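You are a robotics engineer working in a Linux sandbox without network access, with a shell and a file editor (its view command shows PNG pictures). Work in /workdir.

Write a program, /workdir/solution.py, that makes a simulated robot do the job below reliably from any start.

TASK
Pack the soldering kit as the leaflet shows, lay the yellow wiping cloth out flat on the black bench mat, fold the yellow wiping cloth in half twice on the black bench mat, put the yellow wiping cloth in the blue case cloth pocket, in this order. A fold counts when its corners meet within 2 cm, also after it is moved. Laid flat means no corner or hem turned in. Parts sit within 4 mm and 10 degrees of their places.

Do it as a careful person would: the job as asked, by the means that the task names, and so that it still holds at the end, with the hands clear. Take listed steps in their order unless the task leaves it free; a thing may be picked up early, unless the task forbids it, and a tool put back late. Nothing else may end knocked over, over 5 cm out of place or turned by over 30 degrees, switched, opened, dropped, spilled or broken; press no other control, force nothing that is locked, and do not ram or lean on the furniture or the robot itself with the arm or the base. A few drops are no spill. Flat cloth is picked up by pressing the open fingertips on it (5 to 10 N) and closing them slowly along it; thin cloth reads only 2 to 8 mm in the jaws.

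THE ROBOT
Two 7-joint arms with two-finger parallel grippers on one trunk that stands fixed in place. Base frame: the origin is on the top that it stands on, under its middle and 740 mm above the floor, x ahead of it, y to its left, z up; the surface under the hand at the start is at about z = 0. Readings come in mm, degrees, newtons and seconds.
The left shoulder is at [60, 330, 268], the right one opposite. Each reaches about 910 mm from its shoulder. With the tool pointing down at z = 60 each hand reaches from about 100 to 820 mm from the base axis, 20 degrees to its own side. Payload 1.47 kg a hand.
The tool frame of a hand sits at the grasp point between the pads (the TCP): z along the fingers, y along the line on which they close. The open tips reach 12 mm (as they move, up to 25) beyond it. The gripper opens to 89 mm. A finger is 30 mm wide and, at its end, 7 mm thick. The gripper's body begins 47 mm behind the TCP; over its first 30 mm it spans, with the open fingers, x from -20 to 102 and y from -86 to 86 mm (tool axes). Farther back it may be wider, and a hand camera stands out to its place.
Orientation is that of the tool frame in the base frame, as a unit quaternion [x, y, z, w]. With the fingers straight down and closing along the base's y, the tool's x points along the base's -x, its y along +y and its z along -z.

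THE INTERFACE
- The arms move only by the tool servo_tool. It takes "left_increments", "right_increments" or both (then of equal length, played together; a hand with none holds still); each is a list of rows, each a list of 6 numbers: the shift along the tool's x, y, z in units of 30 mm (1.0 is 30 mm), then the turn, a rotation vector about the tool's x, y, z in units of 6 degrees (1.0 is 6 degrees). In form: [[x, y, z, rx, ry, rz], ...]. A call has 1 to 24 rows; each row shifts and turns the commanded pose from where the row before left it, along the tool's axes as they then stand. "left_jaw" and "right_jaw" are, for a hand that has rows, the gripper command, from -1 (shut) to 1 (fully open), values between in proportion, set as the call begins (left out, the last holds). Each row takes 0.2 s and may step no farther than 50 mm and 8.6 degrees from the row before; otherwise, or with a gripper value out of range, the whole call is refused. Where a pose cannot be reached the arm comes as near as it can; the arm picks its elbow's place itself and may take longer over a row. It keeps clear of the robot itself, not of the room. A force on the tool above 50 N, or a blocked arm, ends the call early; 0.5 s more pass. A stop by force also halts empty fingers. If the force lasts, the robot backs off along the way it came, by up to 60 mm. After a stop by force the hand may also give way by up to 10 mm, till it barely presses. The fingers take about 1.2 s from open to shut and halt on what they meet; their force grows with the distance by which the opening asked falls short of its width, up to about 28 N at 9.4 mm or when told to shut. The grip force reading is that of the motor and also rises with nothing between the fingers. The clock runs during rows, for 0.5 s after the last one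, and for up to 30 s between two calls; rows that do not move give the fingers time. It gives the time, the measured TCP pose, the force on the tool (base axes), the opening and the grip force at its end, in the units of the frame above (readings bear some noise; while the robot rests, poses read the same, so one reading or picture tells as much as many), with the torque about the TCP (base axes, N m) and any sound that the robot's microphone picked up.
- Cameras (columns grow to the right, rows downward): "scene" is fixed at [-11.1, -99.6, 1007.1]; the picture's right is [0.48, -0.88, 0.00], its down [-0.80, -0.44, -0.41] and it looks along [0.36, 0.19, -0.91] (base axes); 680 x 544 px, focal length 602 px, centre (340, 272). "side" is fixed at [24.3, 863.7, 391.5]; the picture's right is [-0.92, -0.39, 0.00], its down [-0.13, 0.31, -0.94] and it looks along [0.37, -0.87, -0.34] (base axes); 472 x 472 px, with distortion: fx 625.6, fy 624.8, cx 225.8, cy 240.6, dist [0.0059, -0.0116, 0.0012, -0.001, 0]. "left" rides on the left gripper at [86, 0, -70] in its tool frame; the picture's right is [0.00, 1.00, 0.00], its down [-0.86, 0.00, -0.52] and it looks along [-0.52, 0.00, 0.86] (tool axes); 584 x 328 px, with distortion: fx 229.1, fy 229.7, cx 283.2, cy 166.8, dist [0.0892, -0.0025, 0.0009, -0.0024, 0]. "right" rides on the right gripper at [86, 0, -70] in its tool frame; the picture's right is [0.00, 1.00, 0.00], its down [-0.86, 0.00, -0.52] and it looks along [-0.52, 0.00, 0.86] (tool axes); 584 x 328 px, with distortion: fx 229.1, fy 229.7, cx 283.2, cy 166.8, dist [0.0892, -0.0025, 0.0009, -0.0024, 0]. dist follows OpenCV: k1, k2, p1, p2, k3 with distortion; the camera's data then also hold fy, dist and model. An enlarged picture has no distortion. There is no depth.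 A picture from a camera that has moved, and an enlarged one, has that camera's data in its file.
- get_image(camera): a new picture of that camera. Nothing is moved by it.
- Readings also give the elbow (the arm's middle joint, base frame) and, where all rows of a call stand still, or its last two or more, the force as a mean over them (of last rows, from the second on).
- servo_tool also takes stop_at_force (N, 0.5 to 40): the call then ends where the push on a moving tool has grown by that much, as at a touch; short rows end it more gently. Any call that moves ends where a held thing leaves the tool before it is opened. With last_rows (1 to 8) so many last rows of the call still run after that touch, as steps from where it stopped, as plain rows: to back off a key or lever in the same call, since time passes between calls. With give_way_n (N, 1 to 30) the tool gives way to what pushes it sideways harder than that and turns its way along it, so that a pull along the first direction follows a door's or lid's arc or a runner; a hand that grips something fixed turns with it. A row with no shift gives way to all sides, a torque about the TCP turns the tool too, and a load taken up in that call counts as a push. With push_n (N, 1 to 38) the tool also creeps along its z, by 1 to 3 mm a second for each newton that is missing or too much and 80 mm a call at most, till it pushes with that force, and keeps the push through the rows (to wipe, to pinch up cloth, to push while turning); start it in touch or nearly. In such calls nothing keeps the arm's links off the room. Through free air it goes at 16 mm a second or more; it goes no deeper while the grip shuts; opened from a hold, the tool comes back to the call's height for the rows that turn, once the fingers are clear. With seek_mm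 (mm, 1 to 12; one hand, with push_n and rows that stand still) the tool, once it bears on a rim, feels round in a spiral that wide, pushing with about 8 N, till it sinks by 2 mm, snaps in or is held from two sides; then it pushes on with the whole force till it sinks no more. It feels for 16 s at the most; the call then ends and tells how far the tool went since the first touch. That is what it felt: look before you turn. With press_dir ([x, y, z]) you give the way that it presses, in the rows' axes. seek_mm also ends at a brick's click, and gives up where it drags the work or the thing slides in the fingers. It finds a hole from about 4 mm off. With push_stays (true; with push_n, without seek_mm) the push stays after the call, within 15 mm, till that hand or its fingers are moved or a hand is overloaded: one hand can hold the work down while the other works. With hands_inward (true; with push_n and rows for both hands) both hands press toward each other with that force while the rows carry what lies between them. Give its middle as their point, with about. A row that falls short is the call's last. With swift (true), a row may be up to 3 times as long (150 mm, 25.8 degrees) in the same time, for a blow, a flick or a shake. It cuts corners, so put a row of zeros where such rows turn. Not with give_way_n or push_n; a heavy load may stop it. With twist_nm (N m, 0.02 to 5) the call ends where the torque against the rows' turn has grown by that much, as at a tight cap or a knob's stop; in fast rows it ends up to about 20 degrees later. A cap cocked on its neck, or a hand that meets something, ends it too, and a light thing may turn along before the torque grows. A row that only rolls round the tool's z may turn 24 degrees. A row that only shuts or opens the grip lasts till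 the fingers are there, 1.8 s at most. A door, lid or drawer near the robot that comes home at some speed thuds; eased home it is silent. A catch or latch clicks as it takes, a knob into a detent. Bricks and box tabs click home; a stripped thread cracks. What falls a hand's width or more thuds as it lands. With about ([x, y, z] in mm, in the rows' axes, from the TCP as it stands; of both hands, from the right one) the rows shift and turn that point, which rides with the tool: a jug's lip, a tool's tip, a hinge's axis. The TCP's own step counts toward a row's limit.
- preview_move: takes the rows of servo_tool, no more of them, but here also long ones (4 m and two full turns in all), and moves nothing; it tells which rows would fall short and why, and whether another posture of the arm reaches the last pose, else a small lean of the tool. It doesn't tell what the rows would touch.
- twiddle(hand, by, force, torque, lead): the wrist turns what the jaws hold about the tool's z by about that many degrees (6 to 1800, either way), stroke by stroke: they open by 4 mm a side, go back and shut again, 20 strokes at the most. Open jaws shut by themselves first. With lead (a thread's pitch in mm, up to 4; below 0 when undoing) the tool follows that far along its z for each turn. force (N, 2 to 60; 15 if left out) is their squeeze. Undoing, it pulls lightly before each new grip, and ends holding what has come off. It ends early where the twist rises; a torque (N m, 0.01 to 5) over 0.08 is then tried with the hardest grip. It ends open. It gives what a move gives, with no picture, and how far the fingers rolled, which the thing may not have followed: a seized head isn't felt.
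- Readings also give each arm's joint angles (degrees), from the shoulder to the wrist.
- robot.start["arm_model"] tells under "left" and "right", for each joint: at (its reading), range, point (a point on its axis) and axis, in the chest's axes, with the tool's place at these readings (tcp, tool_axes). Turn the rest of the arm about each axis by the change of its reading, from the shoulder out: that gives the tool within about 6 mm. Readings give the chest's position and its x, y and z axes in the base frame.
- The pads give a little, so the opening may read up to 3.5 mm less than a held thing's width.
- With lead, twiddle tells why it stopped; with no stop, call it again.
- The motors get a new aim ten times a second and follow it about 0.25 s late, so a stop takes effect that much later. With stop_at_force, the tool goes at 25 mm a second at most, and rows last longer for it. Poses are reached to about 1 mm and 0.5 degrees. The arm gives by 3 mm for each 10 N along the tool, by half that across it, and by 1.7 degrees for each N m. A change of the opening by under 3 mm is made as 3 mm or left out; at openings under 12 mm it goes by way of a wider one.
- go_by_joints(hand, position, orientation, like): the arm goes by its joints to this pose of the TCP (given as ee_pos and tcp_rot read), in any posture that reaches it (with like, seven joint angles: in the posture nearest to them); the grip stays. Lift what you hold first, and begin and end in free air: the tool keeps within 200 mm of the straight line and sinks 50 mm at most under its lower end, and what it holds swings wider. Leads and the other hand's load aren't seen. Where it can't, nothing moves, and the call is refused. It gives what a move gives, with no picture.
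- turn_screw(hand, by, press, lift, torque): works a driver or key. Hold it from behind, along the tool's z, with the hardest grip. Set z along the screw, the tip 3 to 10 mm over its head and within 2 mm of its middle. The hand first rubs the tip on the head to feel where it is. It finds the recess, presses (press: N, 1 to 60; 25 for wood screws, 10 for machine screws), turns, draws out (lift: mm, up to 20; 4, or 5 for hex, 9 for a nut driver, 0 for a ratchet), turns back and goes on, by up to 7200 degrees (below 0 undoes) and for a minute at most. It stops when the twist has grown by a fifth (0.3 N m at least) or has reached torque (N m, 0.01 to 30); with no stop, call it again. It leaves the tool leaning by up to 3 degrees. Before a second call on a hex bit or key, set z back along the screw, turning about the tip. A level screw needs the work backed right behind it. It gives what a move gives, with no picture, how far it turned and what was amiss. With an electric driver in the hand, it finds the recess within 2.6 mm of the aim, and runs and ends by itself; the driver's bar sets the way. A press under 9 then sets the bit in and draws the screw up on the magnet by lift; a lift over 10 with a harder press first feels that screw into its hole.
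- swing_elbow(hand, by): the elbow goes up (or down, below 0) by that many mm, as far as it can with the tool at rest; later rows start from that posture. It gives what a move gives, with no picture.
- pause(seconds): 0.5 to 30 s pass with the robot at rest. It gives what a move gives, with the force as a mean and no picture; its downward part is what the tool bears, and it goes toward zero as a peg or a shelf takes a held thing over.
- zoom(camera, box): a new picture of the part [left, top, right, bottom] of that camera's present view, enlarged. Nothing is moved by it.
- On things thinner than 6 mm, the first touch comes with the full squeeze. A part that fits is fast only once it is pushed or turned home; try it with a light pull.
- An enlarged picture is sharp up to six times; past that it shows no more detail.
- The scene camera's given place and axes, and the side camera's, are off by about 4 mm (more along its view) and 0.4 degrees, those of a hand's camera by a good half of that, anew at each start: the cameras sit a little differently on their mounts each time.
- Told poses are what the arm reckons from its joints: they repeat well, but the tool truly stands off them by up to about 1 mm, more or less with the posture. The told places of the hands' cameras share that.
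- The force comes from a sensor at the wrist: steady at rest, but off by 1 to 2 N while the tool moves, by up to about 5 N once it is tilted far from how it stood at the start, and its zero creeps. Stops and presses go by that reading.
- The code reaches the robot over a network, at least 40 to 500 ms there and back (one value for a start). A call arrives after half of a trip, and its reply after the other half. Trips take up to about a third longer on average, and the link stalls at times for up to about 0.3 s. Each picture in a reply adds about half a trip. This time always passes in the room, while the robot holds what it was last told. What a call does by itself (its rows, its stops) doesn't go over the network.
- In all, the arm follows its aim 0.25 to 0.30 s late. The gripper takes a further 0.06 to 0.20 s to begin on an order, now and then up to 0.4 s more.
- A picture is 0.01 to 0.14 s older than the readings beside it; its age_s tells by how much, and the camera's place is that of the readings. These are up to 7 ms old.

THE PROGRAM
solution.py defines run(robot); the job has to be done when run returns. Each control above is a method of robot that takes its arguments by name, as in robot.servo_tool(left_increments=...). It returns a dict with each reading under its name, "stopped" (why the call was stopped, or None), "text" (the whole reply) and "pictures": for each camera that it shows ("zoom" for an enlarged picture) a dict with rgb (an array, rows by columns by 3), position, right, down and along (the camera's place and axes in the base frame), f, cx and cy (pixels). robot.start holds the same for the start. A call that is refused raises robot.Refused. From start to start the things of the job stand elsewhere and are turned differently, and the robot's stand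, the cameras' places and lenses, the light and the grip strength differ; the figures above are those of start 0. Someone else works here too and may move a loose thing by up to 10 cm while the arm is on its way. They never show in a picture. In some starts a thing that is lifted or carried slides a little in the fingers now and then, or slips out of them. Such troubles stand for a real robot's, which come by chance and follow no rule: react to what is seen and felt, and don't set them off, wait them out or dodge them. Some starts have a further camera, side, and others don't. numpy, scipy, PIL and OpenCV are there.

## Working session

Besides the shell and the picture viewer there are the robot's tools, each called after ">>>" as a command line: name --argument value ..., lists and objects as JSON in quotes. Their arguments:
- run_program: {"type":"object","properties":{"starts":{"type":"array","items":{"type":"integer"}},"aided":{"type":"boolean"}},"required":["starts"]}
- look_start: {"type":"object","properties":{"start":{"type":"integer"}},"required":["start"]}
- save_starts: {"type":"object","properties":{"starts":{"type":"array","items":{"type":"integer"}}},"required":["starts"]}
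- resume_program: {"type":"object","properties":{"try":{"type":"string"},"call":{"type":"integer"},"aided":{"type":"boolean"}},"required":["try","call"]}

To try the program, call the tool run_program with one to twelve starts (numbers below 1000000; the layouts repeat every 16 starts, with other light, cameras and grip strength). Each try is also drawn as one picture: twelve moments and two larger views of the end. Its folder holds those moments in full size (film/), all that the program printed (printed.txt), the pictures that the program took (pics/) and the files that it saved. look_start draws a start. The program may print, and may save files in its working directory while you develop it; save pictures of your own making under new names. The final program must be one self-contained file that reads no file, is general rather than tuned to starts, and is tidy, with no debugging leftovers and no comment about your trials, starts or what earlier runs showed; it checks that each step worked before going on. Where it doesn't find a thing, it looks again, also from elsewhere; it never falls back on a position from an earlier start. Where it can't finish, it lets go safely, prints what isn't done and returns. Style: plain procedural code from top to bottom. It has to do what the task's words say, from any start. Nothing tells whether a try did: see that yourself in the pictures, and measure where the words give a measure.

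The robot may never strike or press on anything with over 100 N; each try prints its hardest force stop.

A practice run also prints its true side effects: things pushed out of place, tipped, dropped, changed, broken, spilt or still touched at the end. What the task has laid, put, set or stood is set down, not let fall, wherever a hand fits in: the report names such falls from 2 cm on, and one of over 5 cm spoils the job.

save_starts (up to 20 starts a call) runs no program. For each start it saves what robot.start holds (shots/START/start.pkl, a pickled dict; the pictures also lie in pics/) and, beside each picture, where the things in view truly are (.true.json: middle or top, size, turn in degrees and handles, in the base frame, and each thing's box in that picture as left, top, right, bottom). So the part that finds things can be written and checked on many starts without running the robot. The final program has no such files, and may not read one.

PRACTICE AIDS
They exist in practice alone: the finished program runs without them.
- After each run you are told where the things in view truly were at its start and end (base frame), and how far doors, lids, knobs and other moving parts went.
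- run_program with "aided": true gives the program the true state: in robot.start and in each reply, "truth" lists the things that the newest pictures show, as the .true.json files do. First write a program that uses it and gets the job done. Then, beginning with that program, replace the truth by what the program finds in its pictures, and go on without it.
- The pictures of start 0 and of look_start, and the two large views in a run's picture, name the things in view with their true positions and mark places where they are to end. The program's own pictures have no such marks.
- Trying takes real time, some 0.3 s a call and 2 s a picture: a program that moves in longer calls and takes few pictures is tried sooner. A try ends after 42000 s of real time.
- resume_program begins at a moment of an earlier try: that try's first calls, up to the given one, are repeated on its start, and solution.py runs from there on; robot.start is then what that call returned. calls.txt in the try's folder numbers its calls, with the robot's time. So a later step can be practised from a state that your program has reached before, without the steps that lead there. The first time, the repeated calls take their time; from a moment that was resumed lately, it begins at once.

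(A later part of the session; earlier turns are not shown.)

```bash
cd /workdir && cat src/g_cloth.py
```

```text
# ---------------------------------------------------------------- seeing the cloth

# Places on the cloth are (x, y) in the mat's frame.
CLOTH_DEPTH, CLOTH_WIDTH = 275, 335
LAYER = 1.5
NEAR_LEFT, NEAR_RIGHT, FAR_RIGHT, FAR_LEFT = range(4)
CORNER_SIGNS = np.array([[-1, 1], [-1, -1], [1, -1], [1, 1]])
POCKET_X = (HIGH_FOAM_X[1], CASE_HALF[0] - CASE_WALL)


def off_mat(job, places, height):
    """Places in the mat's frame, as points of the base frame."""
    places = np.asarray(places, float)
    return apply(job['mat'], np.concatenate([places, np.full(places.shape[:-1] + (1,), height)], -1))


def cloth_rim(job, view):
    """The rim of the largest patch that has the hue of the yellow on the mat and in the case, or None."""
    near, right = -MAT_HALF[0] - 60, -2 * MAT_HALF[1]
    x, y = np.mgrid[near:-near, right:MAT_HALF[1] + 2 * CASE_HALF[1] + 60]
    pixels = project(view, off_mat(job, np.dstack([x, y]), 4))
    yellow = (sample(mask(view, 'yellow'), pixels) > .5) & in_view(view, pixels)
    hue, likely = sample(cv2.cvtColor(view['rgb'], cv2.COLOR_RGB2HSV)[..., 0], pixels), yellow & (y > -MAT_HALF[1])
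    if likely.sum() < 3000:
        return None
    plan = (yellow & (np.abs(hue - np.median(hue[likely])) < 5.5)).astype(np.uint8)
    for operation in (cv2.MORPH_CLOSE, cv2.MORPH_OPEN):
        plan = cv2.morphologyEx(plan, operation, np.ones((5, 5)))
    rim = max(cv2.findContours(plan, cv2.RETR_EXTERNAL, cv2.CHAIN_APPROX_NONE)[0], key=cv2.contourArea, default=None)
    return None if rim is None or cv2.contourArea(rim) < 10000 else rim[:, 0, ::-1] + [near, right * 1.0]


def look_at_cloth(job):
    """The cloth's rim as seen from above, with the hands out of the way."""
    park(job)
    rim = cloth_rim(job, take(job, 'scene'))
    if rim is not None:
        rim = cloth_rim(job, take(job, 'scene', off_mat(job, np.r_[rim - 25, rim + 25], 5)))
    for view in lookouts(job) if rim is None else ():
        rim = cloth_rim(job, view)
        if rim is not None:
            break
    if rim is None:
        raise Unfinished('the cloth was not found')
    log('cloth', corners_of(rim).astype(int).tolist(), '%.3f' % share_of(rim), truth_cloth(job))
    return rim


def corners_of(rim):
    return rim[(rim @ CORNER_SIGNS.T).argmax(0)]


def side_length(rim, first, second):
    corners = corners_of(rim)
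    return np.linalg.norm(corners[first] - corners[second])


def share_of(rim):
    """The area within the rim, as a share of the whole cloth's."""
    return cv2.contourArea(rim.astype(np.float32)) / (CLOTH_DEPTH * CLOTH_WIDTH)


def hem_at(rim, first, second, inset):
    """The place on the side between two corners that lies inset from the first, and the way into the cloth there."""
    start, end = (rim @ CORNER_SIGNS.T).argmax(0)[[first, second]]
    ring, end = np.roll(rim, -start, 0), (end - start) % len(rim)
    side = ring[:end + 1] if end < len(rim) / 2 else np.r_[ring[:1], ring[:end - 1:-1]]
    near = side[np.argsort(np.abs(np.linalg.norm(side - side[0], axis=1) - inset))[:28]]
    place = near.mean(0)
    inward = np.linalg.svd(near - place)[2][1]
    return place, inward * np.sign(inward @ (rim.mean(0) - place))


def middle_of(rim, first, second):
    """The middle of a folded side that begins at the first corner, and the way into the cloth square to that side."""
    corners = corners_of(rim)
    place = hem_at(rim, first, second, CLOTH_DEPTH / 4 - 3)[0]
    inward = unit(corners[second] - corners[first]) @ [[0, 1], [-1, 0]]
    return place, inward * np.sign(inward @ (rim.mean(0) - place))


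def are_corners_out(rim):
    """Whether the rim has four square corners; one that is turned in shows as blunt."""
    tips = (rim @ CORNER_SIGNS.T).argmax(0)
    before, after = (unit(rim[(tips + steps) % len(rim)] - rim[tips]) for steps in (-25, 25))
    log('  corners', np.degrees(np.arccos((before * after).sum(1))))
    return ((before * after).sum(1) > math.cos(math.radians(118))).all()


def is_on_mat(rim):
    return (np.abs(rim) < np.add(MAT_HALF, 3)).all()


# ---------------------------------------------------------------- handling the cloth

INWARD = {'left': 90, 'right': -90}


def tips_at(job, hand, place, height, yaw, width=0, slant=(0, 0)):
    """The stance with the fingertips' middle over a place and their lowest point at a height.

    The wrist leans by the slant along x and y, and also away from its own shoulder if it is close to that.
    """
    place = off_mat(job, place, height)
    x, y = stretch(hand, place)
    ahead = math.degrees(math.asin(np.clip((math.sqrt(max(0, 245 ** 2 - y * y)) - x) / WRIST, 0, .7)))
    lean = Rotation.from_rotvec([-slant[1], slant[0] + ahead, 0], degrees=True).as_matrix()
    rotation = job['mat'][:3, :3] @ lean @ turn('z', yaw) @ DOWN
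    place[2] += FINGER_HALF * abs(rotation[2, 0]) + (width / 2 + 7) * abs(rotation[2, 1])
    return stance_of(frame(place - rotation[:, 2] * tip_reach(width), rotation), hand)


def yaw_along(way, near):
    """The yaw, near a given one, at which the fingers close along a way."""
    return (math.degrees(math.atan2(-way[0], way[1])) - near + 90) % 180 - 90 + near


def sweep(job, legs, **options):
    """Takes the hands through legs, each a number of rows and their stances. Returns whether they got through."""
    paths = {hand: [stance(job, hand)] for hand in legs[0][1]}
    for rows, goals in legs:
        spans = [np.abs(goals[hand] - path[-1]) for hand, path in paths.items()]
        rows = max(rows, *(math.ceil(max(np.linalg.norm(span[:3]) / 45, span[3:].sum() / 7.5)) for span in spans))
        for hand, path in paths.items():
            path += list(np.linspace(path[-1], goals[hand], rows + 1)[1:])
    through = not follow(job, {hand: path[1:] for hand, path in paths.items()}, **options) and arrived(job, legs[-1][1])
    if not through:
        log('  OFF', job['reading']['stopped'], {hand: stance(job, hand) - goal for hand, goal in legs[-1][1].items()})
    return through


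def come_over(job, goals, width):
    """Brings the hands from above to these stances. Returns whether they got there."""
    set_jaws(job, goals, width)
    for lift, speed in ((150, 220), (25, 220), (0, 100)):
        lifted = {hand: goal + lift * UP for hand, goal in goals.items()}
        if move(job, lifted, speed) or not arrived(job, lifted):
            log('  OFF', lift, job['reading']['stopped'], {hand: stance(job, hand) - goal for hand, goal in lifted.items()})
            return False
    return True


def release(job, goals, width):
    """Opens the fingers on the way to these stances and lifts them off the cloth."""
    sweep(job, [(3, goals), (1, goals)], **jaws(goals, width))
    lift_off(job, goals)


def let_cloth_go(job, hands):
    """Breaks off a step: lowers what the hands still hold onto the mat and opens them."""
    if any(1.2 < opening(job, hand) < 15 and stance(job, hand)[2] > 70 for hand in hands):
        move(job, {hand: stance(job, hand) + (60 - stance(job, hand)[2]) * UP for hand in hands}, stop_at_force=6)
    set_jaws(job, hands, 55)
    lift_off(job, hands)


def better_hand(job, place):
    return min(HANDS, key=lambda hand: abs(np.linalg.norm(stretch(hand, off_mat(job, place, 0))) - 450))


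def drag(job, place, way, height=8):
    """Presses on the cloth with the shut fingers of the better placed hand and draws it along."""
    hand = better_hand(job, place)
    yaw = 0 if place[0] > 0 else 180 * SIDE[hand]
    if come_over(job, {hand: tips_at(job, hand, place, height, yaw)}, 0):
        hold_still(job, [hand], 4, push_n=5)
        step = np.r_[job['mat'][:3, :2] @ way, 0, 0, 0] / 10
        stopped = follow(job, {hand: stance(job, hand) + np.outer(range(1, 11), step)}, push_n=5)
        log('  drag', hand, way, stopped)
    lift_off(job, [hand])


def empty_hands(job, hands):
    """Tightens slack pinches. Returns the hands that hold no cloth."""
    slack = [hand for hand in hands if job['reading'][hand + '_grasp_force'] < 12]
    if slack:
        set_jaws(job, slack, max(opening(job, hand) for hand in slack) + 4)
        set_jaws(job, slack, 0)
    log('  shut', len(slack), [(opening(job, hand), job['reading'][hand + '_grasp_force']) for hand in hands])
    return [hand for hand in hands if opening(job, hand) < 1.2]


def lift_pinch(job, hands):
    """Lifts the pinches a little. Returns whether each hand holds cloth."""
    move(job, {hand: stance(job, hand) + 14 * UP for hand in hands}, 60)
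    log('  pinched', 0, [(opening(job, hand), job['reading'][hand + '_grasp_force']) for hand in hands])
    return all(opening(job, hand) > 1.2 for hand in hands)


def pinch_hems(job, hems, yaws, layers, reach):
    """With one finger on the cloth, a reach from its hem, each hand gathers that hem. Returns whether all hold it.

    The hand leans so that its other finger bears on the mat, and it moves so that the first one stays in place.
    """
    def stances(width, slant):
        return {hand: tips_at(job, hand, place + (reach - max(width, 6) / 2) * inward, 5 + layers,
                              yaw_along(inward, yaws[hand]), width, -slant * inward) for hand, (place, inward) in hems.items()}
    width = reach + 5 + .7 * layers
    slant = math.degrees(math.atan((LAYER * layers - .4) / (width + 7)))
    if not come_over(job, stances(width, slant), width):
        return False
    hold_still(job, hems, 2 + layers, push_n=8)
    log('  pressed', [(job['reading'][hand + '_force'][2], job['reading'][hand + '_ft_torque']) for hand in hems])
    paths = {hand: np.linspace(stance(job, hand), goal + (stance(job, hand) - goal) * UP, 4)[1:]
             for hand, goal in stances(0, slant + V['last%d' % layers]).items()}
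    if follow(job, paths, push_n=8, **jaws(hems, 0)):
        log('  STOP in pinch', {hand: opening(job, hand) for hand in hems})
    return not empty_hands(job, hems) and lift_pinch(job, hems)


def pinch_face(job, places, yaws, width):
    """With both fingers on the cloth, each hand gathers a crease. Returns whether all hold it."""
    hands = list(places)
    for push in (7, 10, 12):
        if not come_over(job, {hand: tips_at(job, hand, places[hand], 7, yaws[hand], width) for hand in hands}, width):
            return False
        hold_still(job, hands, 3, push_n=push)
        hold_still(job, hands, 3, push_n=push, **jaws(hands, 0))
        hands = empty_hands(job, hands)
        if not hands:
            return lift_pinch(job, places)
        move(job, {hand: stance(job, hand) + 30 * UP for hand in hands}, 100)
    return False


def pair_at(job, half, x, y, height, width=0):
    """Both hands' stances, half a span to either side of a place."""
    return {hand: tips_at(job, hand, (x, y + SIDE[hand] * half), height, INWARD[hand], width) for hand in HANDS}


# ---------------------------------------------------------------- laying out, folding and stowing the cloth

def spread_far_hem(job, rim):
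    """Draws the far left corner out till the far hem has its whole length."""
    for along, inset in ((21, 4), (18, 0), (21, -3), (30, 1), (16, 9)):
        lack = CLOTH_WIDTH - side_length(rim, FAR_LEFT, FAR_RIGHT)
        if lack < 12:
            break
        place, inward = hem_at(rim, FAR_LEFT, NEAR_LEFT, along)
        drag(job, place + inset * inward, (-8, min(lack, 130) + 15))
        rim = look_at_cloth(job)
    if side_length(rim, FAR_LEFT, FAR_RIGHT) < 290:
        raise Unfinished('the cloth could not be spread')
    return rim


def hang_and_lay(job, rim, reach):
    """Lifts the cloth by its far hem till it hangs, and lays it down from its near hem on."""
    spare = np.clip((side_length(rim, FAR_LEFT, FAR_RIGHT) - 286) / 42, 0, 1)
    insets = [18 + spare * (inset - 18) for inset in V['insets']]
    hems = {'left': hem_at(rim, FAR_LEFT, FAR_RIGHT, insets[0]), 'right': hem_at(rim, FAR_RIGHT, FAR_LEFT, insets[1])}
    left, right = (hems[hand][0] for hand in HANDS)
    at = functools.partial(pair_at, job, np.linalg.norm(left - right) / 2 - 1)
    start, y, hang = (left[1] + right[1]) / 2, (insets[1] - insets[0]) / 2 - 3, CLOTH_DEPTH - 27
    if (pinch_hems(job, hems, INWARD, 1, reach)
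            and sweep(job, [(4, at(68, start, 110)), (7, at(-12, start, hang + 35)), (6, at(-42, y, hang + 35)),
                            (5, at(-144, y, hang + 25)), (2, at(-144, y, hang + 20))])
            and sweep(job, [(2, at(-134, y, hang - 3)), (12, at(60, y, 50)), (5, at(115, y, 20))])):
        release(job, at(123, y, 20, 56), 56)
    else:
        let_cloth_go(job, HANDS)


def smooth_out(job, rim):
    """Draws corners outward till no side of the cloth falls short. Returns the new rim."""
    sides = ((NEAR_RIGHT, NEAR_LEFT, CLOTH_WIDTH - 6), (FAR_LEFT, FAR_RIGHT, CLOTH_WIDTH - 6),
             (NEAR_LEFT, FAR_LEFT, CLOTH_DEPTH - 9), (NEAR_RIGHT, FAR_RIGHT, CLOTH_DEPTH - 9))
    for inset in (10, 6, 2, 8):
        lack, corner, opposite = max((full - side_length(rim, *ends), *ends) for *ends, full in sides)
        if not 6 < lack < 70:
            break
        corners = corners_of(rim)
        way = unit(corners[corner] - corners[opposite])
        inside = -CORNER_SIGNS[corner] * (np.array([22, inset]) if abs(way[1]) > .7 else [inset + 8, 12])
        drag(job, corners[corner] + inside, (lack + 16) * way)
        rim = look_at_cloth(job)
    return rim


def is_flat(rim):
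    sides = np.array([side_length(rim, corner, (corner + 1) % 4) for corner in range(4)])
    whole = share_of(rim) > .95 and (sides > np.tile([CLOTH_WIDTH - 18, CLOTH_DEPTH - 18], 2)).all()
    return are_corners_out(rim) and whole and is_on_mat(rim)


def lay_flat(job):
    """Returns the rim of the cloth that lies flat on the mat."""
    rim = look_at_cloth(job)
    for reach in (V['reach1'], 33, 37, 31):
        hang_and_lay(job, spread_far_hem(job, rim), reach)
        rim = look_at_cloth(job)
        if share_of(rim) > .85:
            rim = smooth_out(job, rim)
        if is_flat(rim):
            return rim
    raise Unfinished('the cloth does not lie flat')


def stiffen_corner(job, rim):
    """Pinches a light ridge into the near left corner, which keeps it from curling up in the second fold."""
    place, inward = hem_at(rim, NEAR_LEFT, NEAR_RIGHT, V['along'])
    hand = better_hand(job, place)
    for reach in (35, 31):
        if pinch_hems(job, {hand: (place, inward)}, INWARD, 1, reach):
            yaw = yaw_along(inward, INWARD[hand])
            sweep(job, [(2, {hand: tips_at(job, hand, place + (reach - 8) * inward, 20, yaw)})])
            release(job, {hand: tips_at(job, hand, place + 12 * inward, 20, yaw, 56)}, 56)
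            break
        let_cloth_go(job, [hand])
    return look_at_cloth(job)


def hang_and_double(job, rim, width):
    """Lifts the cloth by its midline till both halves hang, and lays it down from its hems on."""
    places = {'left': hem_at(rim, FAR_LEFT, NEAR_LEFT, CLOTH_DEPTH / 2 - 1)[0] - (0, V['in1']),
              'right': hem_at(rim, NEAR_RIGHT, FAR_RIGHT, CLOTH_DEPTH / 2 - 1)[0] + (0, V['in1'])}
    across = places['left'] - places['right']
    at = functools.partial(pair_at, job, np.linalg.norm(across) / 2 - 1)
    hang, x, y = (CLOTH_DEPTH - width) / 2, 150, -3
    if (pinch_face(job, places, {hand: yaw_along(across, 0) + INWARD[hand] for hand in HANDS}, width)
            and sweep(job, [(8, at((places['left'][0] + places['right'][0]) / 2, 0, hang + 25)),
                            (6, at(x, y, hang + 25)), (2, at(x, y, hang + 20))])
            and sweep(job, [(2, at(x - 13, y, hang - 3)), (8, at(x - hang + 18, y, 35)), (4, at(x - hang - 22, y, 12))])):
        release(job, at(x - hang - 37, y, 11, width + 3), width + 3)
    else:
        let_cloth_go(job, HANDS)


def ends_of(rim):
    return middle_of(rim, FAR_LEFT, NEAR_LEFT), middle_of(rim, FAR_RIGHT, NEAR_RIGHT)


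def turn_over(job, rim, reach, length):
    """Takes the doubled cloth by its left end, carries that in an arc onto the right end and strokes it down.

    What the cloth lacks of its length lies gathered at that end already.
    """
    (start, inward), (end, back) = ends_of(rim)
    gathered = np.clip(length - np.linalg.norm(end - start), 0, 30)
    reach = max(reach - gathered, 28)
    log('  length', length, gathered, reach)
    end = end + (V['dx'], 0)
    yaws, way = (yaw_along(inward, 0), yaw_along(back, 0)), unit(end - start)

    def at(place, height, opened=0, share=1):
        return {'right': tips_at(job, 'right', place, height, np.interp(share, (0, 1), yaws), opened)}
    first, last = start + (reach - 3) * inward, end + (reach + gathered + V['short']) * back
    arc = [(1, at(first + (1 - math.cos(math.pi * share)) / 2 * (last - first),
                  17 + 90 * abs(math.sin(math.pi * share)) ** 1.3, 0, share)) for share in np.arange(1, 21) / 20]
    if (pinch_hems(job, {'right': (start, inward)}, {'right': 0}, 2, reach) and 2.7 < opening(job, 'right') < 6
            and sweep(job, arc) and not log('  held', last, truth_cloth(job, 'right'))):
        opened = at(last + 28 * way, 14, 60)
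        sweep(job, [(3, opened), (1, opened)], **jaws(opened, 60))
        log('  open', truth_cloth(job, 'right'))
        sweep(job, [(6, at(last + (reach + gathered + 6) * way, 16, 60))])
        lift_off(job, ['right'])
    else:
        let_cloth_go(job, ['right'])


def fold(job, rim, act, widths, size):
    """Has the cloth folded in half, to about this size. Returns its new rim."""
    before = share_of(rim)
    for width in widths:
        act(job, rim, width)
        rim = look_at_cloth(job)
        if share_of(rim) < .8 * before:
            break
    sides = [side_length(rim, corner, (corner + 1) % 4) for corner in range(4)]
    log('FOLDED', np.array(sides))
    if share_of(rim) > .65 * before:
        raise Unfinished('the cloth is not folded')
    return rim


def pocket_frame(job):
    """The middle of the case's pocket, in the mat's frame."""
    return np.linalg.inv(job['mat']) @ job['case'] @ frame((np.mean(POCKET_X), 0, 0))


def draw_into_pocket(job, rim, reach):
    """Takes the folded cloth by its last fold and draws it over the case's wall into the pocket."""
    place, inward = middle_of(rim, FAR_LEFT, NEAR_LEFT)
    pocket = pocket_frame(job)

    def at(x, y, height, opened=0):
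        return {'left': tips_at(job, 'left', apply(pocket, (x, y, 0))[:2], height, 180 + heading(pocket), opened)}
    x, y, _ = apply(np.linalg.inv(pocket), np.r_[place, 0])
    if (pinch_hems(job, {'left': (place, inward)}, {'left': 180}, 4, reach)
            and not log('  lifted', truth_cloth(job, 'left'))
            and sweep(job, [(4, at(x + 4, y + 5, 45)), (6, at(-10, -200, 60)), (3, at(-10, -150, 68)), (6, at(-9, -70, 70)),
                            (7, at(-6, 20, 60)), (5, at(-6, 62, 24))])
            and not log('  in', truth_cloth(job, 'left'))):
        release(job, at(-6, 66, 24, 40), 40)
    else:
        let_cloth_go(job, ['left'])


def stow(job, rim):
    for reach in (V['reach4'], 34, 40):
        draw_into_pocket(job, rim, reach)
        rim = look_at_cloth(job)
        local = apply(np.linalg.inv(pocket_frame(job)), np.c_[rim, np.zeros(len(rim))])
        if (np.abs(local[:, :2]) < [np.ptp(POCKET_X) / 2 + 8, CASE_HALF[1] + 12]).all():
            log('STOWED')
            return
        if not is_on_mat(rim):
            break
    raise Unfinished('the cloth is not in the pocket')


def fold_and_stow(job):
    survey_mat(job)
    rim = stiffen_corner(job, lay_flat(job))
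    rim = fold(job, rim, hang_and_double, (41, 45, 38), (CLOTH_DEPTH / 2, CLOTH_WIDTH))
    (start, _), (end, _) = ends_of(rim)
    act = functools.partial(turn_over, length=np.linalg.norm(end - start))
    rim = fold(job, rim, act, (V['reach2'], 43, 47, 40), (CLOTH_DEPTH / 2, CLOTH_WIDTH / 2))
    stow(job, rim)
```

```bash
cd /workdir && cat src/a_head.py src/d_motion.py src/y_run.py src/z_dev.py
```

```text
"""Packs the soldering kit, lays the wiping cloth flat, folds it twice and stows it.

Lengths are in mm and angles in degrees. A thing's pose is a 4 x 4 matrix. A hand's
stance is (x, y, z, yaw, tilt, roll): at zero the fingers point down and the hand camera
is on the robot's side; a positive tilt raises the camera.
"""
import functools
import itertools
import math

import cv2
import numpy as np
from scipy.ndimage import gaussian_filter1d, map_coordinates
from scipy.optimize import least_squares
from scipy.spatial import KDTree
from scipy.spatial.transform import Rotation


# ---------------------------------------------------------------- geometry

def turn(axis, degrees):
    return Rotation.from_euler(axis, degrees, degrees=True).as_matrix()


def frame(place=(0, 0, 0), rotation=np.eye(3)):
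    pose = np.eye(4)
    pose[:3, :3], pose[:3, 3] = rotation, place
    return pose


def apply(pose, points):
    return np.asarray(points, float) @ pose[:3, :3].T + pose[:3, 3]


def nudge(steps):
    """The pose for a small shift and rotation vector, or the poses for rows of them."""
    poses = np.zeros(steps.shape[:-1] + (4, 4)) + np.eye(4)
    poses[..., :3, :3] = Rotation.from_rotvec(steps[..., 3:], degrees=True).as_matrix()
    poses[..., :3, 3] = steps[..., :3]
    return poses


def heading(pose):
    return math.degrees(math.atan2(pose[1, 0], pose[0, 0]))


def unit(vectors):
    return vectors / (np.linalg.norm(vectors, axis=-1, keepdims=True) + 1e-9)


def lattice(*axes):
    return np.stack(np.meshgrid(*axes, indexing='ij'), -1).reshape(-1, len(axes)).astype(float)


def lathe(*rings):
    """Vertices of a round body from its (height, radius) rings."""
    a = np.linspace(0, 2 * np.pi, 32, endpoint=False)
    return np.vstack([np.c_[r * np.cos(a), r * np.sin(a), 0 * a + z] for z, r in rings])


def brick(x, y, z):
    """Vertices of a box that stands on the origin."""
    return lattice([-x / 2, x / 2], [-y / 2, y / 2], [0, z])


def block_around(pose, half, height):
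    return apply(pose, brick(2 * half[0], 2 * half[1], height))


# ---------------------------------------------------------------- the things of the job

# Each part: its coloured convex pieces, its size, its recess in the case and the height
# on it that the fingertips reach down to. They are listed in the leaflet's order.
PARTS = {
    'gel bottle': dict(
        pieces=[('blue', lathe((62, 11), (75, 11), (76, 10))),
                ('white', lathe((0, 15.7), (1, 16.5), (57, 16.5), (62, 11.5)))],
        size=(33, 33, 76), recess=(-30.2, 12.9, 18.2), tips=40),
    'gas can': dict(
        pieces=[('orange', lathe((0, 18.8), (1, 19.7), (84, 19.7), (90, 14))),
                ('black', lathe((90, 12.4), (105, 12.4), (106, 11.4)))],
        size=(40, 40, 106), recess=(-30.2, 73.9, 21.3), tips=55),
    'red brush': dict(
        pieces=[('red', lathe((0, 9.7), (2, 11.2), (69, 11.2), (72, 9))), ('steel', lathe((96, 8.2), (120, 8.2)))],
        size=(22, 22, 120), recess=(-30.2, -38.1, 12.2), tips=40),
    'blue brush': dict(
        pieces=[('blue', lathe((0, 9.7), (2, 11.2), (69, 11.2), (72, 9))), ('steel', lathe((96, 10.4), (120, 10.4)))],
        size=(22, 22, 120), recess=(-30.2, -82, 12.2), tips=40),
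    'tape spool': dict(
        pieces=[('white', lathe((22, 20.8), (23.2, 20.8), (24, 20))), ('red', lathe((2, 20.4), (22, 20.4))),
                ('black', lathe((24, 11.4)))],
        size=(41, 41, 24), recess=(-92.2, -73, 22.1), tips=12),
    'solder reel': dict(
        pieces=[('green', lathe((39, 23.3), (41, 23.3), (42, 22.3))), ('green', lathe((0, 23.2), (3, 23.2)))],
        size=(47, 47, 42), recess=(-92.2, -4.1, 24.7), tips=18),
    'flux tin': dict(
        pieces=[('ochre', lathe((23, 26.2), (30, 26.2), (31, 25.2)))],
        size=(52, 52, 31), recess=(-92.2, 69.8, 27.4), tips=15),
    'olive box': dict(
        pieces=[('tan', brick(31.6, 55.6, 27.8))],
        size=(32, 56, 28), recess=(-149.1, -55, 17.5, 29.5), tips=14),
    'abrasive block': dict(
        pieces=[('brown', brick(31.4, 77.4, 25.7))],
        size=(32, 78, 26), recess=(-149.1, 47.8, 17.5, 40.5), tips=13),
}
BRUSH_HANDLE = 72
CASE_HALF = (180, 110)
CASE_WALL = 4
CASE_RIM = 38
CASE_FLOOR = 4
HIGH_FOAM, LOW_FOAM = 36, 18
HIGH_FOAM_X = (-57.4, -3.4)
MAT_HALF = (167.5, 190)
MAT_TOP = 2

# Each colour's hue and its tolerance.
COLOURS = {'orange': (26, 10), 'red': (2, 13), 'brown': (10, 13), 'tan': (36, 11), 'ochre': (42, 9),
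           'yellow': (48, 11), 'green': (140, 28), 'blue': (218, 20)}


def is_round(name):
    return len(PARTS[name]['recess']) == 3


def is_brush(name):
    return name.endswith('brush')


def is_lying(pose):
    return abs(pose[2, 2]) < .5


def foam_top(name):
    return HIGH_FOAM if PARTS[name]['recess'][0] > HIGH_FOAM_X[0] else LOW_FOAM


def seat(name, case):
    """The pose of a part when it sits in its recess."""
    return case @ frame((*PARTS[name]['recess'][:2], CASE_FLOOR))


def hull_of(name):
    """Vertices of the plain solid that encloses a part."""
    x, y, z = PARTS[name]['size']
    return lathe((0, x / 2), (z, x / 2)) if is_round(name) else brick(x, y, z)


# ---------------------------------------------------------------- moving the hands

HANDS = ('left', 'right')
SIDE = {'left': 1, 'right': -1}
DOWN = np.diag([-1.0, 1, -1])
FULL_OPENING = 89
FINGER_HALF = 15
WRIST = 267
REST_JOINTS = [33, -42, -52, 112, -32, 96, -163]
UP = np.array([0, 0, 1.0, 0, 0, 0])


class Unfinished(Exception):
    """A step can't be done; the text tells what is left."""


def other(hand):
    return 'right' if hand == 'left' else 'left'


def pose_of(stance):
    x, y, z, yaw, tilt, roll = stance
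    return frame((x, y, z), turn('ZXY', (yaw, roll, tilt)) @ DOWN)


def stance_of(pose, hand):
    """The stance for a tool pose, with the yaw within the range of that hand's wrist."""
    (_, xy, _), (_, yy, _), (zx, zy, zz) = pose[:3, :3] @ DOWN
    yaw, tilt, roll = np.degrees(np.arctan2([-xy, -zx, zy], [yy, zz, math.hypot(zx, zz)]))
    yaw = SIDE[hand] * ((SIDE[hand] * yaw + 70) % 360 - 70)
    return np.r_[pose[:3, 3], yaw, tilt, roll]


def tool(job, hand):
    reading = job['reading']
    return frame(reading[hand + '_ee_pos'], Rotation.from_quat(reading[hand + '_tcp_rot']).as_matrix())


def stance(job, hand):
    return stance_of(tool(job, hand), hand)


def opening(job, hand):
    return job['reading'][hand + '_opening']


def tip_reach(width):
    """How far the fingertips reach beyond the TCP at an opening."""
    return math.sqrt(55 ** 2 - (width / 2 - 9) ** 2) - 30


def rows_through(stances):
    poses = [pose_of(each) for each in stances]
    steps = [np.linalg.inv(a) @ b for a, b in zip(poses, poses[1:])]
    return [[*map(float, step[:3, 3] / 30), *map(float, Rotation.from_matrix(step[:3, :3]).as_rotvec(degrees=True) / 6)]
            for step in steps]


def follow(job, paths, **options):
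    """Plays each hand's stances, one a row. Returns why it was stopped, or None."""
    rows = {hand: rows_through([stance(job, hand), *path]) for hand, path in paths.items()}
    for first in range(0, max(map(len, rows.values())), 24):
        calls = {hand + '_increments': each[first:first + 24] for hand, each in rows.items()}
        job['reading'] = job['robot'].servo_tool(**calls, **options)
        if job['reading']['stopped']:
            return job['reading']['stopped']
    return None


def move(job, goals, speed=150, **options):
    """Takes each hand straight to its stance, easing in and out."""
    starts = {hand: stance(job, hand) for hand in goals}
    spans = [np.abs(goals[hand] - starts[hand]) for hand in goals]
    count = math.ceil(max(max(np.linalg.norm(span[:3]) / (speed * .2), span[3:].sum() / 6.5) for span in spans) + .01)
    if 'stop_at_force' in options or count < 3:
        shares = np.arange(1, count + 1) / count
    else:
        pace = np.r_[.3, .7, np.ones(count - 2), .7, .3]
        shares = np.cumsum(pace) / pace.sum()
    return follow(job, {hand: starts[hand] + np.outer(shares, goals[hand] - starts[hand]) for hand in goals}, **options)


def jaws(hands, width):
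    """The options of a call that send these hands' fingers to an opening."""
    return {hand + '_jaw': float(np.clip(2 * width / FULL_OPENING - 1, -1, 1)) for hand in hands}


def hold_still(job, hands, rows, **options):
    job['reading'] = job['robot'].servo_tool(**{hand + '_increments': [[0.0] * 6] * rows for hand in hands}, **options)


def set_jaws(job, hands, width):
    hold_still(job, hands, 1, **jaws(hands, width))


def lift_off(job, hands):
    move(job, {hand: stance(job, hand) + 140 * UP for hand in hands}, 180)


def hindrance(job, hand, stances):
    """None if the arm can follow these stances from where it is, else 'end' or 'way'."""
    path = [stance(job, hand)]
    for goal in stances:
        count = math.ceil(np.abs(goal - path[-1])[3:].sum() / 70 + .01)
        path += list(np.linspace(path[-1], goal, count + 1)[1:])
    try:
        text = job['robot'].preview_move(**{hand + '_increments': rows_through(path)[:24]})['text']
    except job['robot'].Refused:
        return 'way'
    if 'fall short' not in text:
        return None
    log('   cannot', hand, [list(map(int, each)) for each in stances[-2:]], text[:200])
    return 'end' if 'no clear posture' in text else 'way'


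def first_in_reach(job, hand, ways, before=(), after=()):
    """The first of these ways that the arm can follow, or None."""
    for way in ways:
        reason = hindrance(job, hand, [*before, *way, *after])
        if reason != 'way':
            return None if reason else way
    return None


# ---------------------------------------------------------------- keeping clear

def hand_boxes(width):
    """The gripper, its camera and the wrist as (low, high) corners in the tool frame."""
    half, tip = width / 2, tip_reach(width)
    fingers = [[(-FINGER_HALF, half, tip - 25), (FINGER_HALF, half + 9, tip)],
               [(-FINGER_HALF, half, tip - 48), (FINGER_HALF, half + 15, tip - 25)],
               [(-FINGER_HALF, half, -85), (FINGER_HALF, half + 41, tip - 48)]]
    mirrored = [[(low[0], -high[1], low[2]), (high[0], -low[1], high[2])] for low, high in fingers]
    body = [[(-20, -55, -80), (20, 55, -47)], [(-38, -58, -150), (38, 58, -80)], [(-55, -55, -300), (55, 55, -150)],
            [(68, -18, -100), (102, 18, -50)], [(30, -10, -135), (80, 10, -80)]]
    return np.array(fingers + mirrored + body, float)


def box_corners(boxes):
    return np.array([lattice(*box.T) for box in boxes])


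def surface(name):
    """Points all over a part, in its own frame."""
    x, y, z = PARTS[name]['size']
    heights = np.linspace(0, z, int(z // 10) + 2)
    if is_round(name):
        return np.vstack([lathe(*[(h, x / 2) for h in heights])[::2], lathe((z, x / 5))[::8]])
    return lattice(np.linspace(-x / 2, x / 2, 5), np.linspace(-y / 2, y / 2, 10), heights)


def case_surface():
    points = lattice(np.linspace(-CASE_HALF[0], CASE_HALF[0], 37), np.linspace(-CASE_HALF[1], CASE_HALF[1], 23), [0])
    points[:, 2] = case_height(points)
    return points


def case_height(points):
    """The height of the case's foam, walls or pocket floor at places in its own frame."""
    x, y = points[..., 0], points[..., 1]
    pocket = (x > HIGH_FOAM_X[1] + 4) & (x < CASE_HALF[0] - CASE_WALL) & (np.abs(y) < CASE_HALF[1] - CASE_WALL)
    return np.select([pocket, x > HIGH_FOAM_X[0] - 4], [CASE_FLOOR, CASE_RIM], LOW_FOAM + CASE_RIM - HIGH_FOAM)


def leaflet_surface():
    """The space of the leaflet, which leans back from the mat's far edge, in the mat's frame."""
    points = lattice([0], np.arange(-230, 221, 15), np.arange(0, 271, 15))
    points[:, 0] = MAT_HALF[0] + 5 + .48 * points[:, 2]
    return points


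def obstacles(job, but=None):
    clouds = [job['cloth']]
    if job['case'] is not None:
        clouds += [apply(job['case'], case_surface()), apply(job['mat'], leaflet_surface())]
    return np.vstack(clouds + [apply(pose, surface(name)) for name, pose in job['parts'].items() if name != but])


def gap(pose, boxes, points):
    """The least distance of boxes that ride with the tool from the points and the bench."""
    local = (points - pose[:3, 3]) @ pose[:3, :3]
    local = local[(np.abs(local - [0, 0, -100]) < [150, 130, 240]).all(1)]
    outside = np.maximum(np.maximum(boxes[:, :1] - local, local - boxes[:, 1:]), 0)
    middles, halves = boxes.mean(1), np.ptp(boxes, axis=1) / 2
    lowest = (apply(pose, middles)[:, 2] - halves @ np.abs(pose[2, :3])).min() - MAT_TOP
    return min(np.linalg.norm(outside, axis=2).min(initial=50), lowest)


def route(start, goal, boxes, points, via=None):
    """The lowest clear way up, across and down from one stance to another."""
    for height in np.arange(max(start[2], goal[2]), 400, 12):
        corners = [np.r_[each[:2], height, each[3:]] for each in (start, goal)]
        if via is not None:
            corners.insert(1, np.r_[via, height, (start[3:] + goal[3:]) / 2])
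        legs = [np.linspace(a, b, int(np.abs(b - a).sum() / 25) + 2) for a, b in zip(corners, corners[1:])]
        if all(gap(pose_of(each), boxes, points) > 12 for each in np.vstack(legs)):
            break
    return corners + [goal]


def stretch(hand, place):
    """The way from a hand's shoulder to a place, seen from above."""
    return np.asarray(place)[:2] - [60, 330 * SIDE[hand]]


def wrist_way(hand, each):
    return stretch(hand, apply(pose_of(each), [0, 0, -WRIST]))


def round_shoulder(hand, start, goal):
    """A via that keeps the wrist off its own shoulder, or None if the straight way does."""
    shares = np.linspace(0, 1, 11)[:, None]
    ways = np.array([wrist_way(hand, each) for each in start + shares * (goal - start)])
    radii = np.linalg.norm(ways, axis=1)
    if radii.min() > min(215, radii[0] - 8, radii[-1] - 8):
        return None
    return (start[:2] + goal[:2]) / 2 + unit(ways[5]) * max(250 - radii[5], 20)


def routes(hand, start, goal, boxes, points, vias=()):
    """Routes in order of preference: low and short ones first, then ones that bend away from the arm's foot."""
    def cost(way):
        return way[0][2] + .2 * np.linalg.norm(np.diff(np.array(way)[:, :2], axis=0), axis=1).sum()
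    ways = [route(start, goal, boxes, points, via) for via in (round_shoulder(hand, start, goal), *vias)]
    ways = [way for way in ways if way is ways[0] or all(round_shoulder(hand, *leg) is None for leg in zip(way, way[1:]))]
    yield from sorted(ways, key=cost)[:2]
    middle = (start[:2] + goal[:2]) / 2
    for shift in ((70, -30), (130, -90)):
        yield route(start, goal, boxes, points, middle + np.array(shift) * [1, SIDE[hand]])


def arrived(job, goals):
    return all(np.abs(stance(job, hand) - goal).max() < 5 for hand, goal in goals.items())


def settle(job, goals):
    """Makes up for what the arms gave way by, if nothing pushes on them now. Returns whether the hands are there."""
    free = all(np.linalg.norm(job['reading'][hand + '_force']) < 5 for hand in goals)
    if free and not arrived(job, goals) and all(np.abs(stance(job, hand) - goal).max() < 16 for hand, goal in goals.items()):
        move(job, goals)
    return arrived(job, goals)


def go_along(job, hand, stances, speed=200):
    """Returns whether the hand got to each of the stances in turn."""
    for goal in stances:
        if np.abs(goal - stance(job, hand)).max() > 2:
            if move(job, {hand: goal}, speed) or not settle(job, {hand: goal}):
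                log('  OFF', job['reading']['stopped'], stance(job, hand), goal)
                return False
    return True


def travel(job, hand, goal):
    """Takes an empty hand to a stance by a clear route. Returns whether it got there."""
    goal = np.array(goal, float)
    ways = routes(hand, stance(job, hand), goal, hand_boxes(opening(job, hand)), obstacles(job))
    return go_along(job, hand, next(ways))


def parking(hand):
    return np.array([330, 590 * SIDE[hand], 370, 30 * SIDE[hand], 0, 0], float)


def park(job, hands=HANDS):
    """Raises the hands and takes them out to the sides, clear of the work and of the cameras."""
    for hand in hands:
        here = stance(job, hand)
        if here[2] < 250:
            travel(job, hand, np.r_[np.clip(here[0], 300, 400), here[1], 260, here[3], 0, 0])
    goals = {hand: parking(hand) for hand in hands if np.abs(stance(job, hand) - parking(hand)).max() > 10}
    if goals:
        move(job, goals, 220)
    for hand in hands:
        if np.abs(np.subtract(job['reading'][hand + '_joint angles'], REST_JOINTS)).max() > 40:
            rest = pose_of(parking(hand))
            log('  rewinding', hand, job['reading'][hand + '_joint angles'])
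            try:
                job['reading'] = job['robot'].go_by_joints(
                    hand=hand, position=rest[:3, 3].tolist(), like=REST_JOINTS,
                    orientation=Rotation.from_matrix(rest[:3, :3]).as_quat().tolist())
            except job['robot'].Refused as refusal:
                log('  refused', refusal)
                continue


# ---------------------------------------------------------------- the job

def begin(robot):
    """What the program knows, as it stands at the start."""
    job = dict(robot=robot, reading=robot.start, gains={}, mounts={}, cameras={}, parts={}, packed=[], dropped=set(),
               cloth=np.empty((0, 3)), case=None, mat=None)
    for camera in ('scene', *HANDS):
        picture = robot.start['pictures'][camera]
        job['gains'][camera], job['mounts'][camera] = white_gains(picture['rgb']), np.eye(4)
        whole = job['cameras'][camera] = prepare(picture, job['gains'][camera], np.eye(4))
        if camera in HANDS:
            whole['pose'] = np.linalg.inv(tool(job, camera)) @ whole['pose']
    return job


def run(robot):
    job = begin(robot)
    try:
        pack_kit(job)
        park(job)
        pickle.dump({k: v for k, v in job.items() if k != 'robot'}, open('job.pkl', 'wb')); log('PACKED')
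        fold_and_stow(job)
        log('DONE')
    except (Unfinished, robot.Refused) as problem:
        print('Not done:', problem); log('NOT DONE', problem)
        let_go(job, HANDS)
    park(job)


import pickle, traceback, time, os
np.set_printoptions(precision=1, suppress=True, linewidth=200)
_T0 = time.time()
_STATE = {}
def log(*a):
    with open('log.txt', 'a') as f:
        print('[%4d %5.1f #%d]' % (time.time() - _T0, _STATE.get('time', 0), _STATE.get('n', 0)), *[round(x, 2) if isinstance(x, float) else x for x in a], file=f)
def start_number():
    return int(os.getcwd().split('start')[-1].split('_')[0].split('/')[0])
class Spy:
    def __init__(self, robot):
        self.robot, self.start, self.Refused = robot, robot.start, robot.Refused
    def __getattr__(self, name):
        def call(**k):
            t = time.time()
            _STATE['n'] = _STATE.get('n', 0) + 1
            r = getattr(self.robot, name)(**k)
            _STATE['last'] = r
            _STATE['time'] = r.get('time', _STATE.get('time', 0))
            with open('spy.txt', 'a') as f:
                print('#%d %s real %.1f sim %.1f' % (_STATE['n'], name, time.time() - t, _STATE['time']), {a: (len(b) if 'incr' in a else b) for a, b in k.items()},
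                      r['text'].replace('\n', ' | ') if name not in ('get_image', 'zoom') else '', file=f)
            if r.get('truth'):
                with open('truth.txt', 'a') as f:
                    print(_STATE['n'], repr([(t['name'], t.get('centre', t.get('top')), t.get('yaw'), t.get('tilt'), t.get('own_corners')) for t in r['truth']]), file=f)
            return r
        return call
_run = run
V = dict(last1=0, last2=3, last4=0, short=10, dx=-6, reach1=35, reach2=46, reach4=27, insets=(60, 18), along=18, in1=19)
def run(robot):
    k = start_number() // 16
    V.update(VARIANTS[k % len(VARIANTS)]); log('V', V)
    try: _run(Spy(robot))
    except Exception: log(traceback.format_exc())
VARIANTS = [{}]
def truth_cloth(job, camera=None):
    r = job['robot'].get_image(camera=camera) if camera else _STATE.get('last', {})
    for t in r.get('truth') or []:
        if t['name'] == 'yellow wiping cloth':
            c = np.array(t['own_corners']) - [*job['mat'][:2, 3], 0]
            return 'T %s %s' % (c.round().astype(int).tolist(), t.get('lies_open'))
    return ''
```

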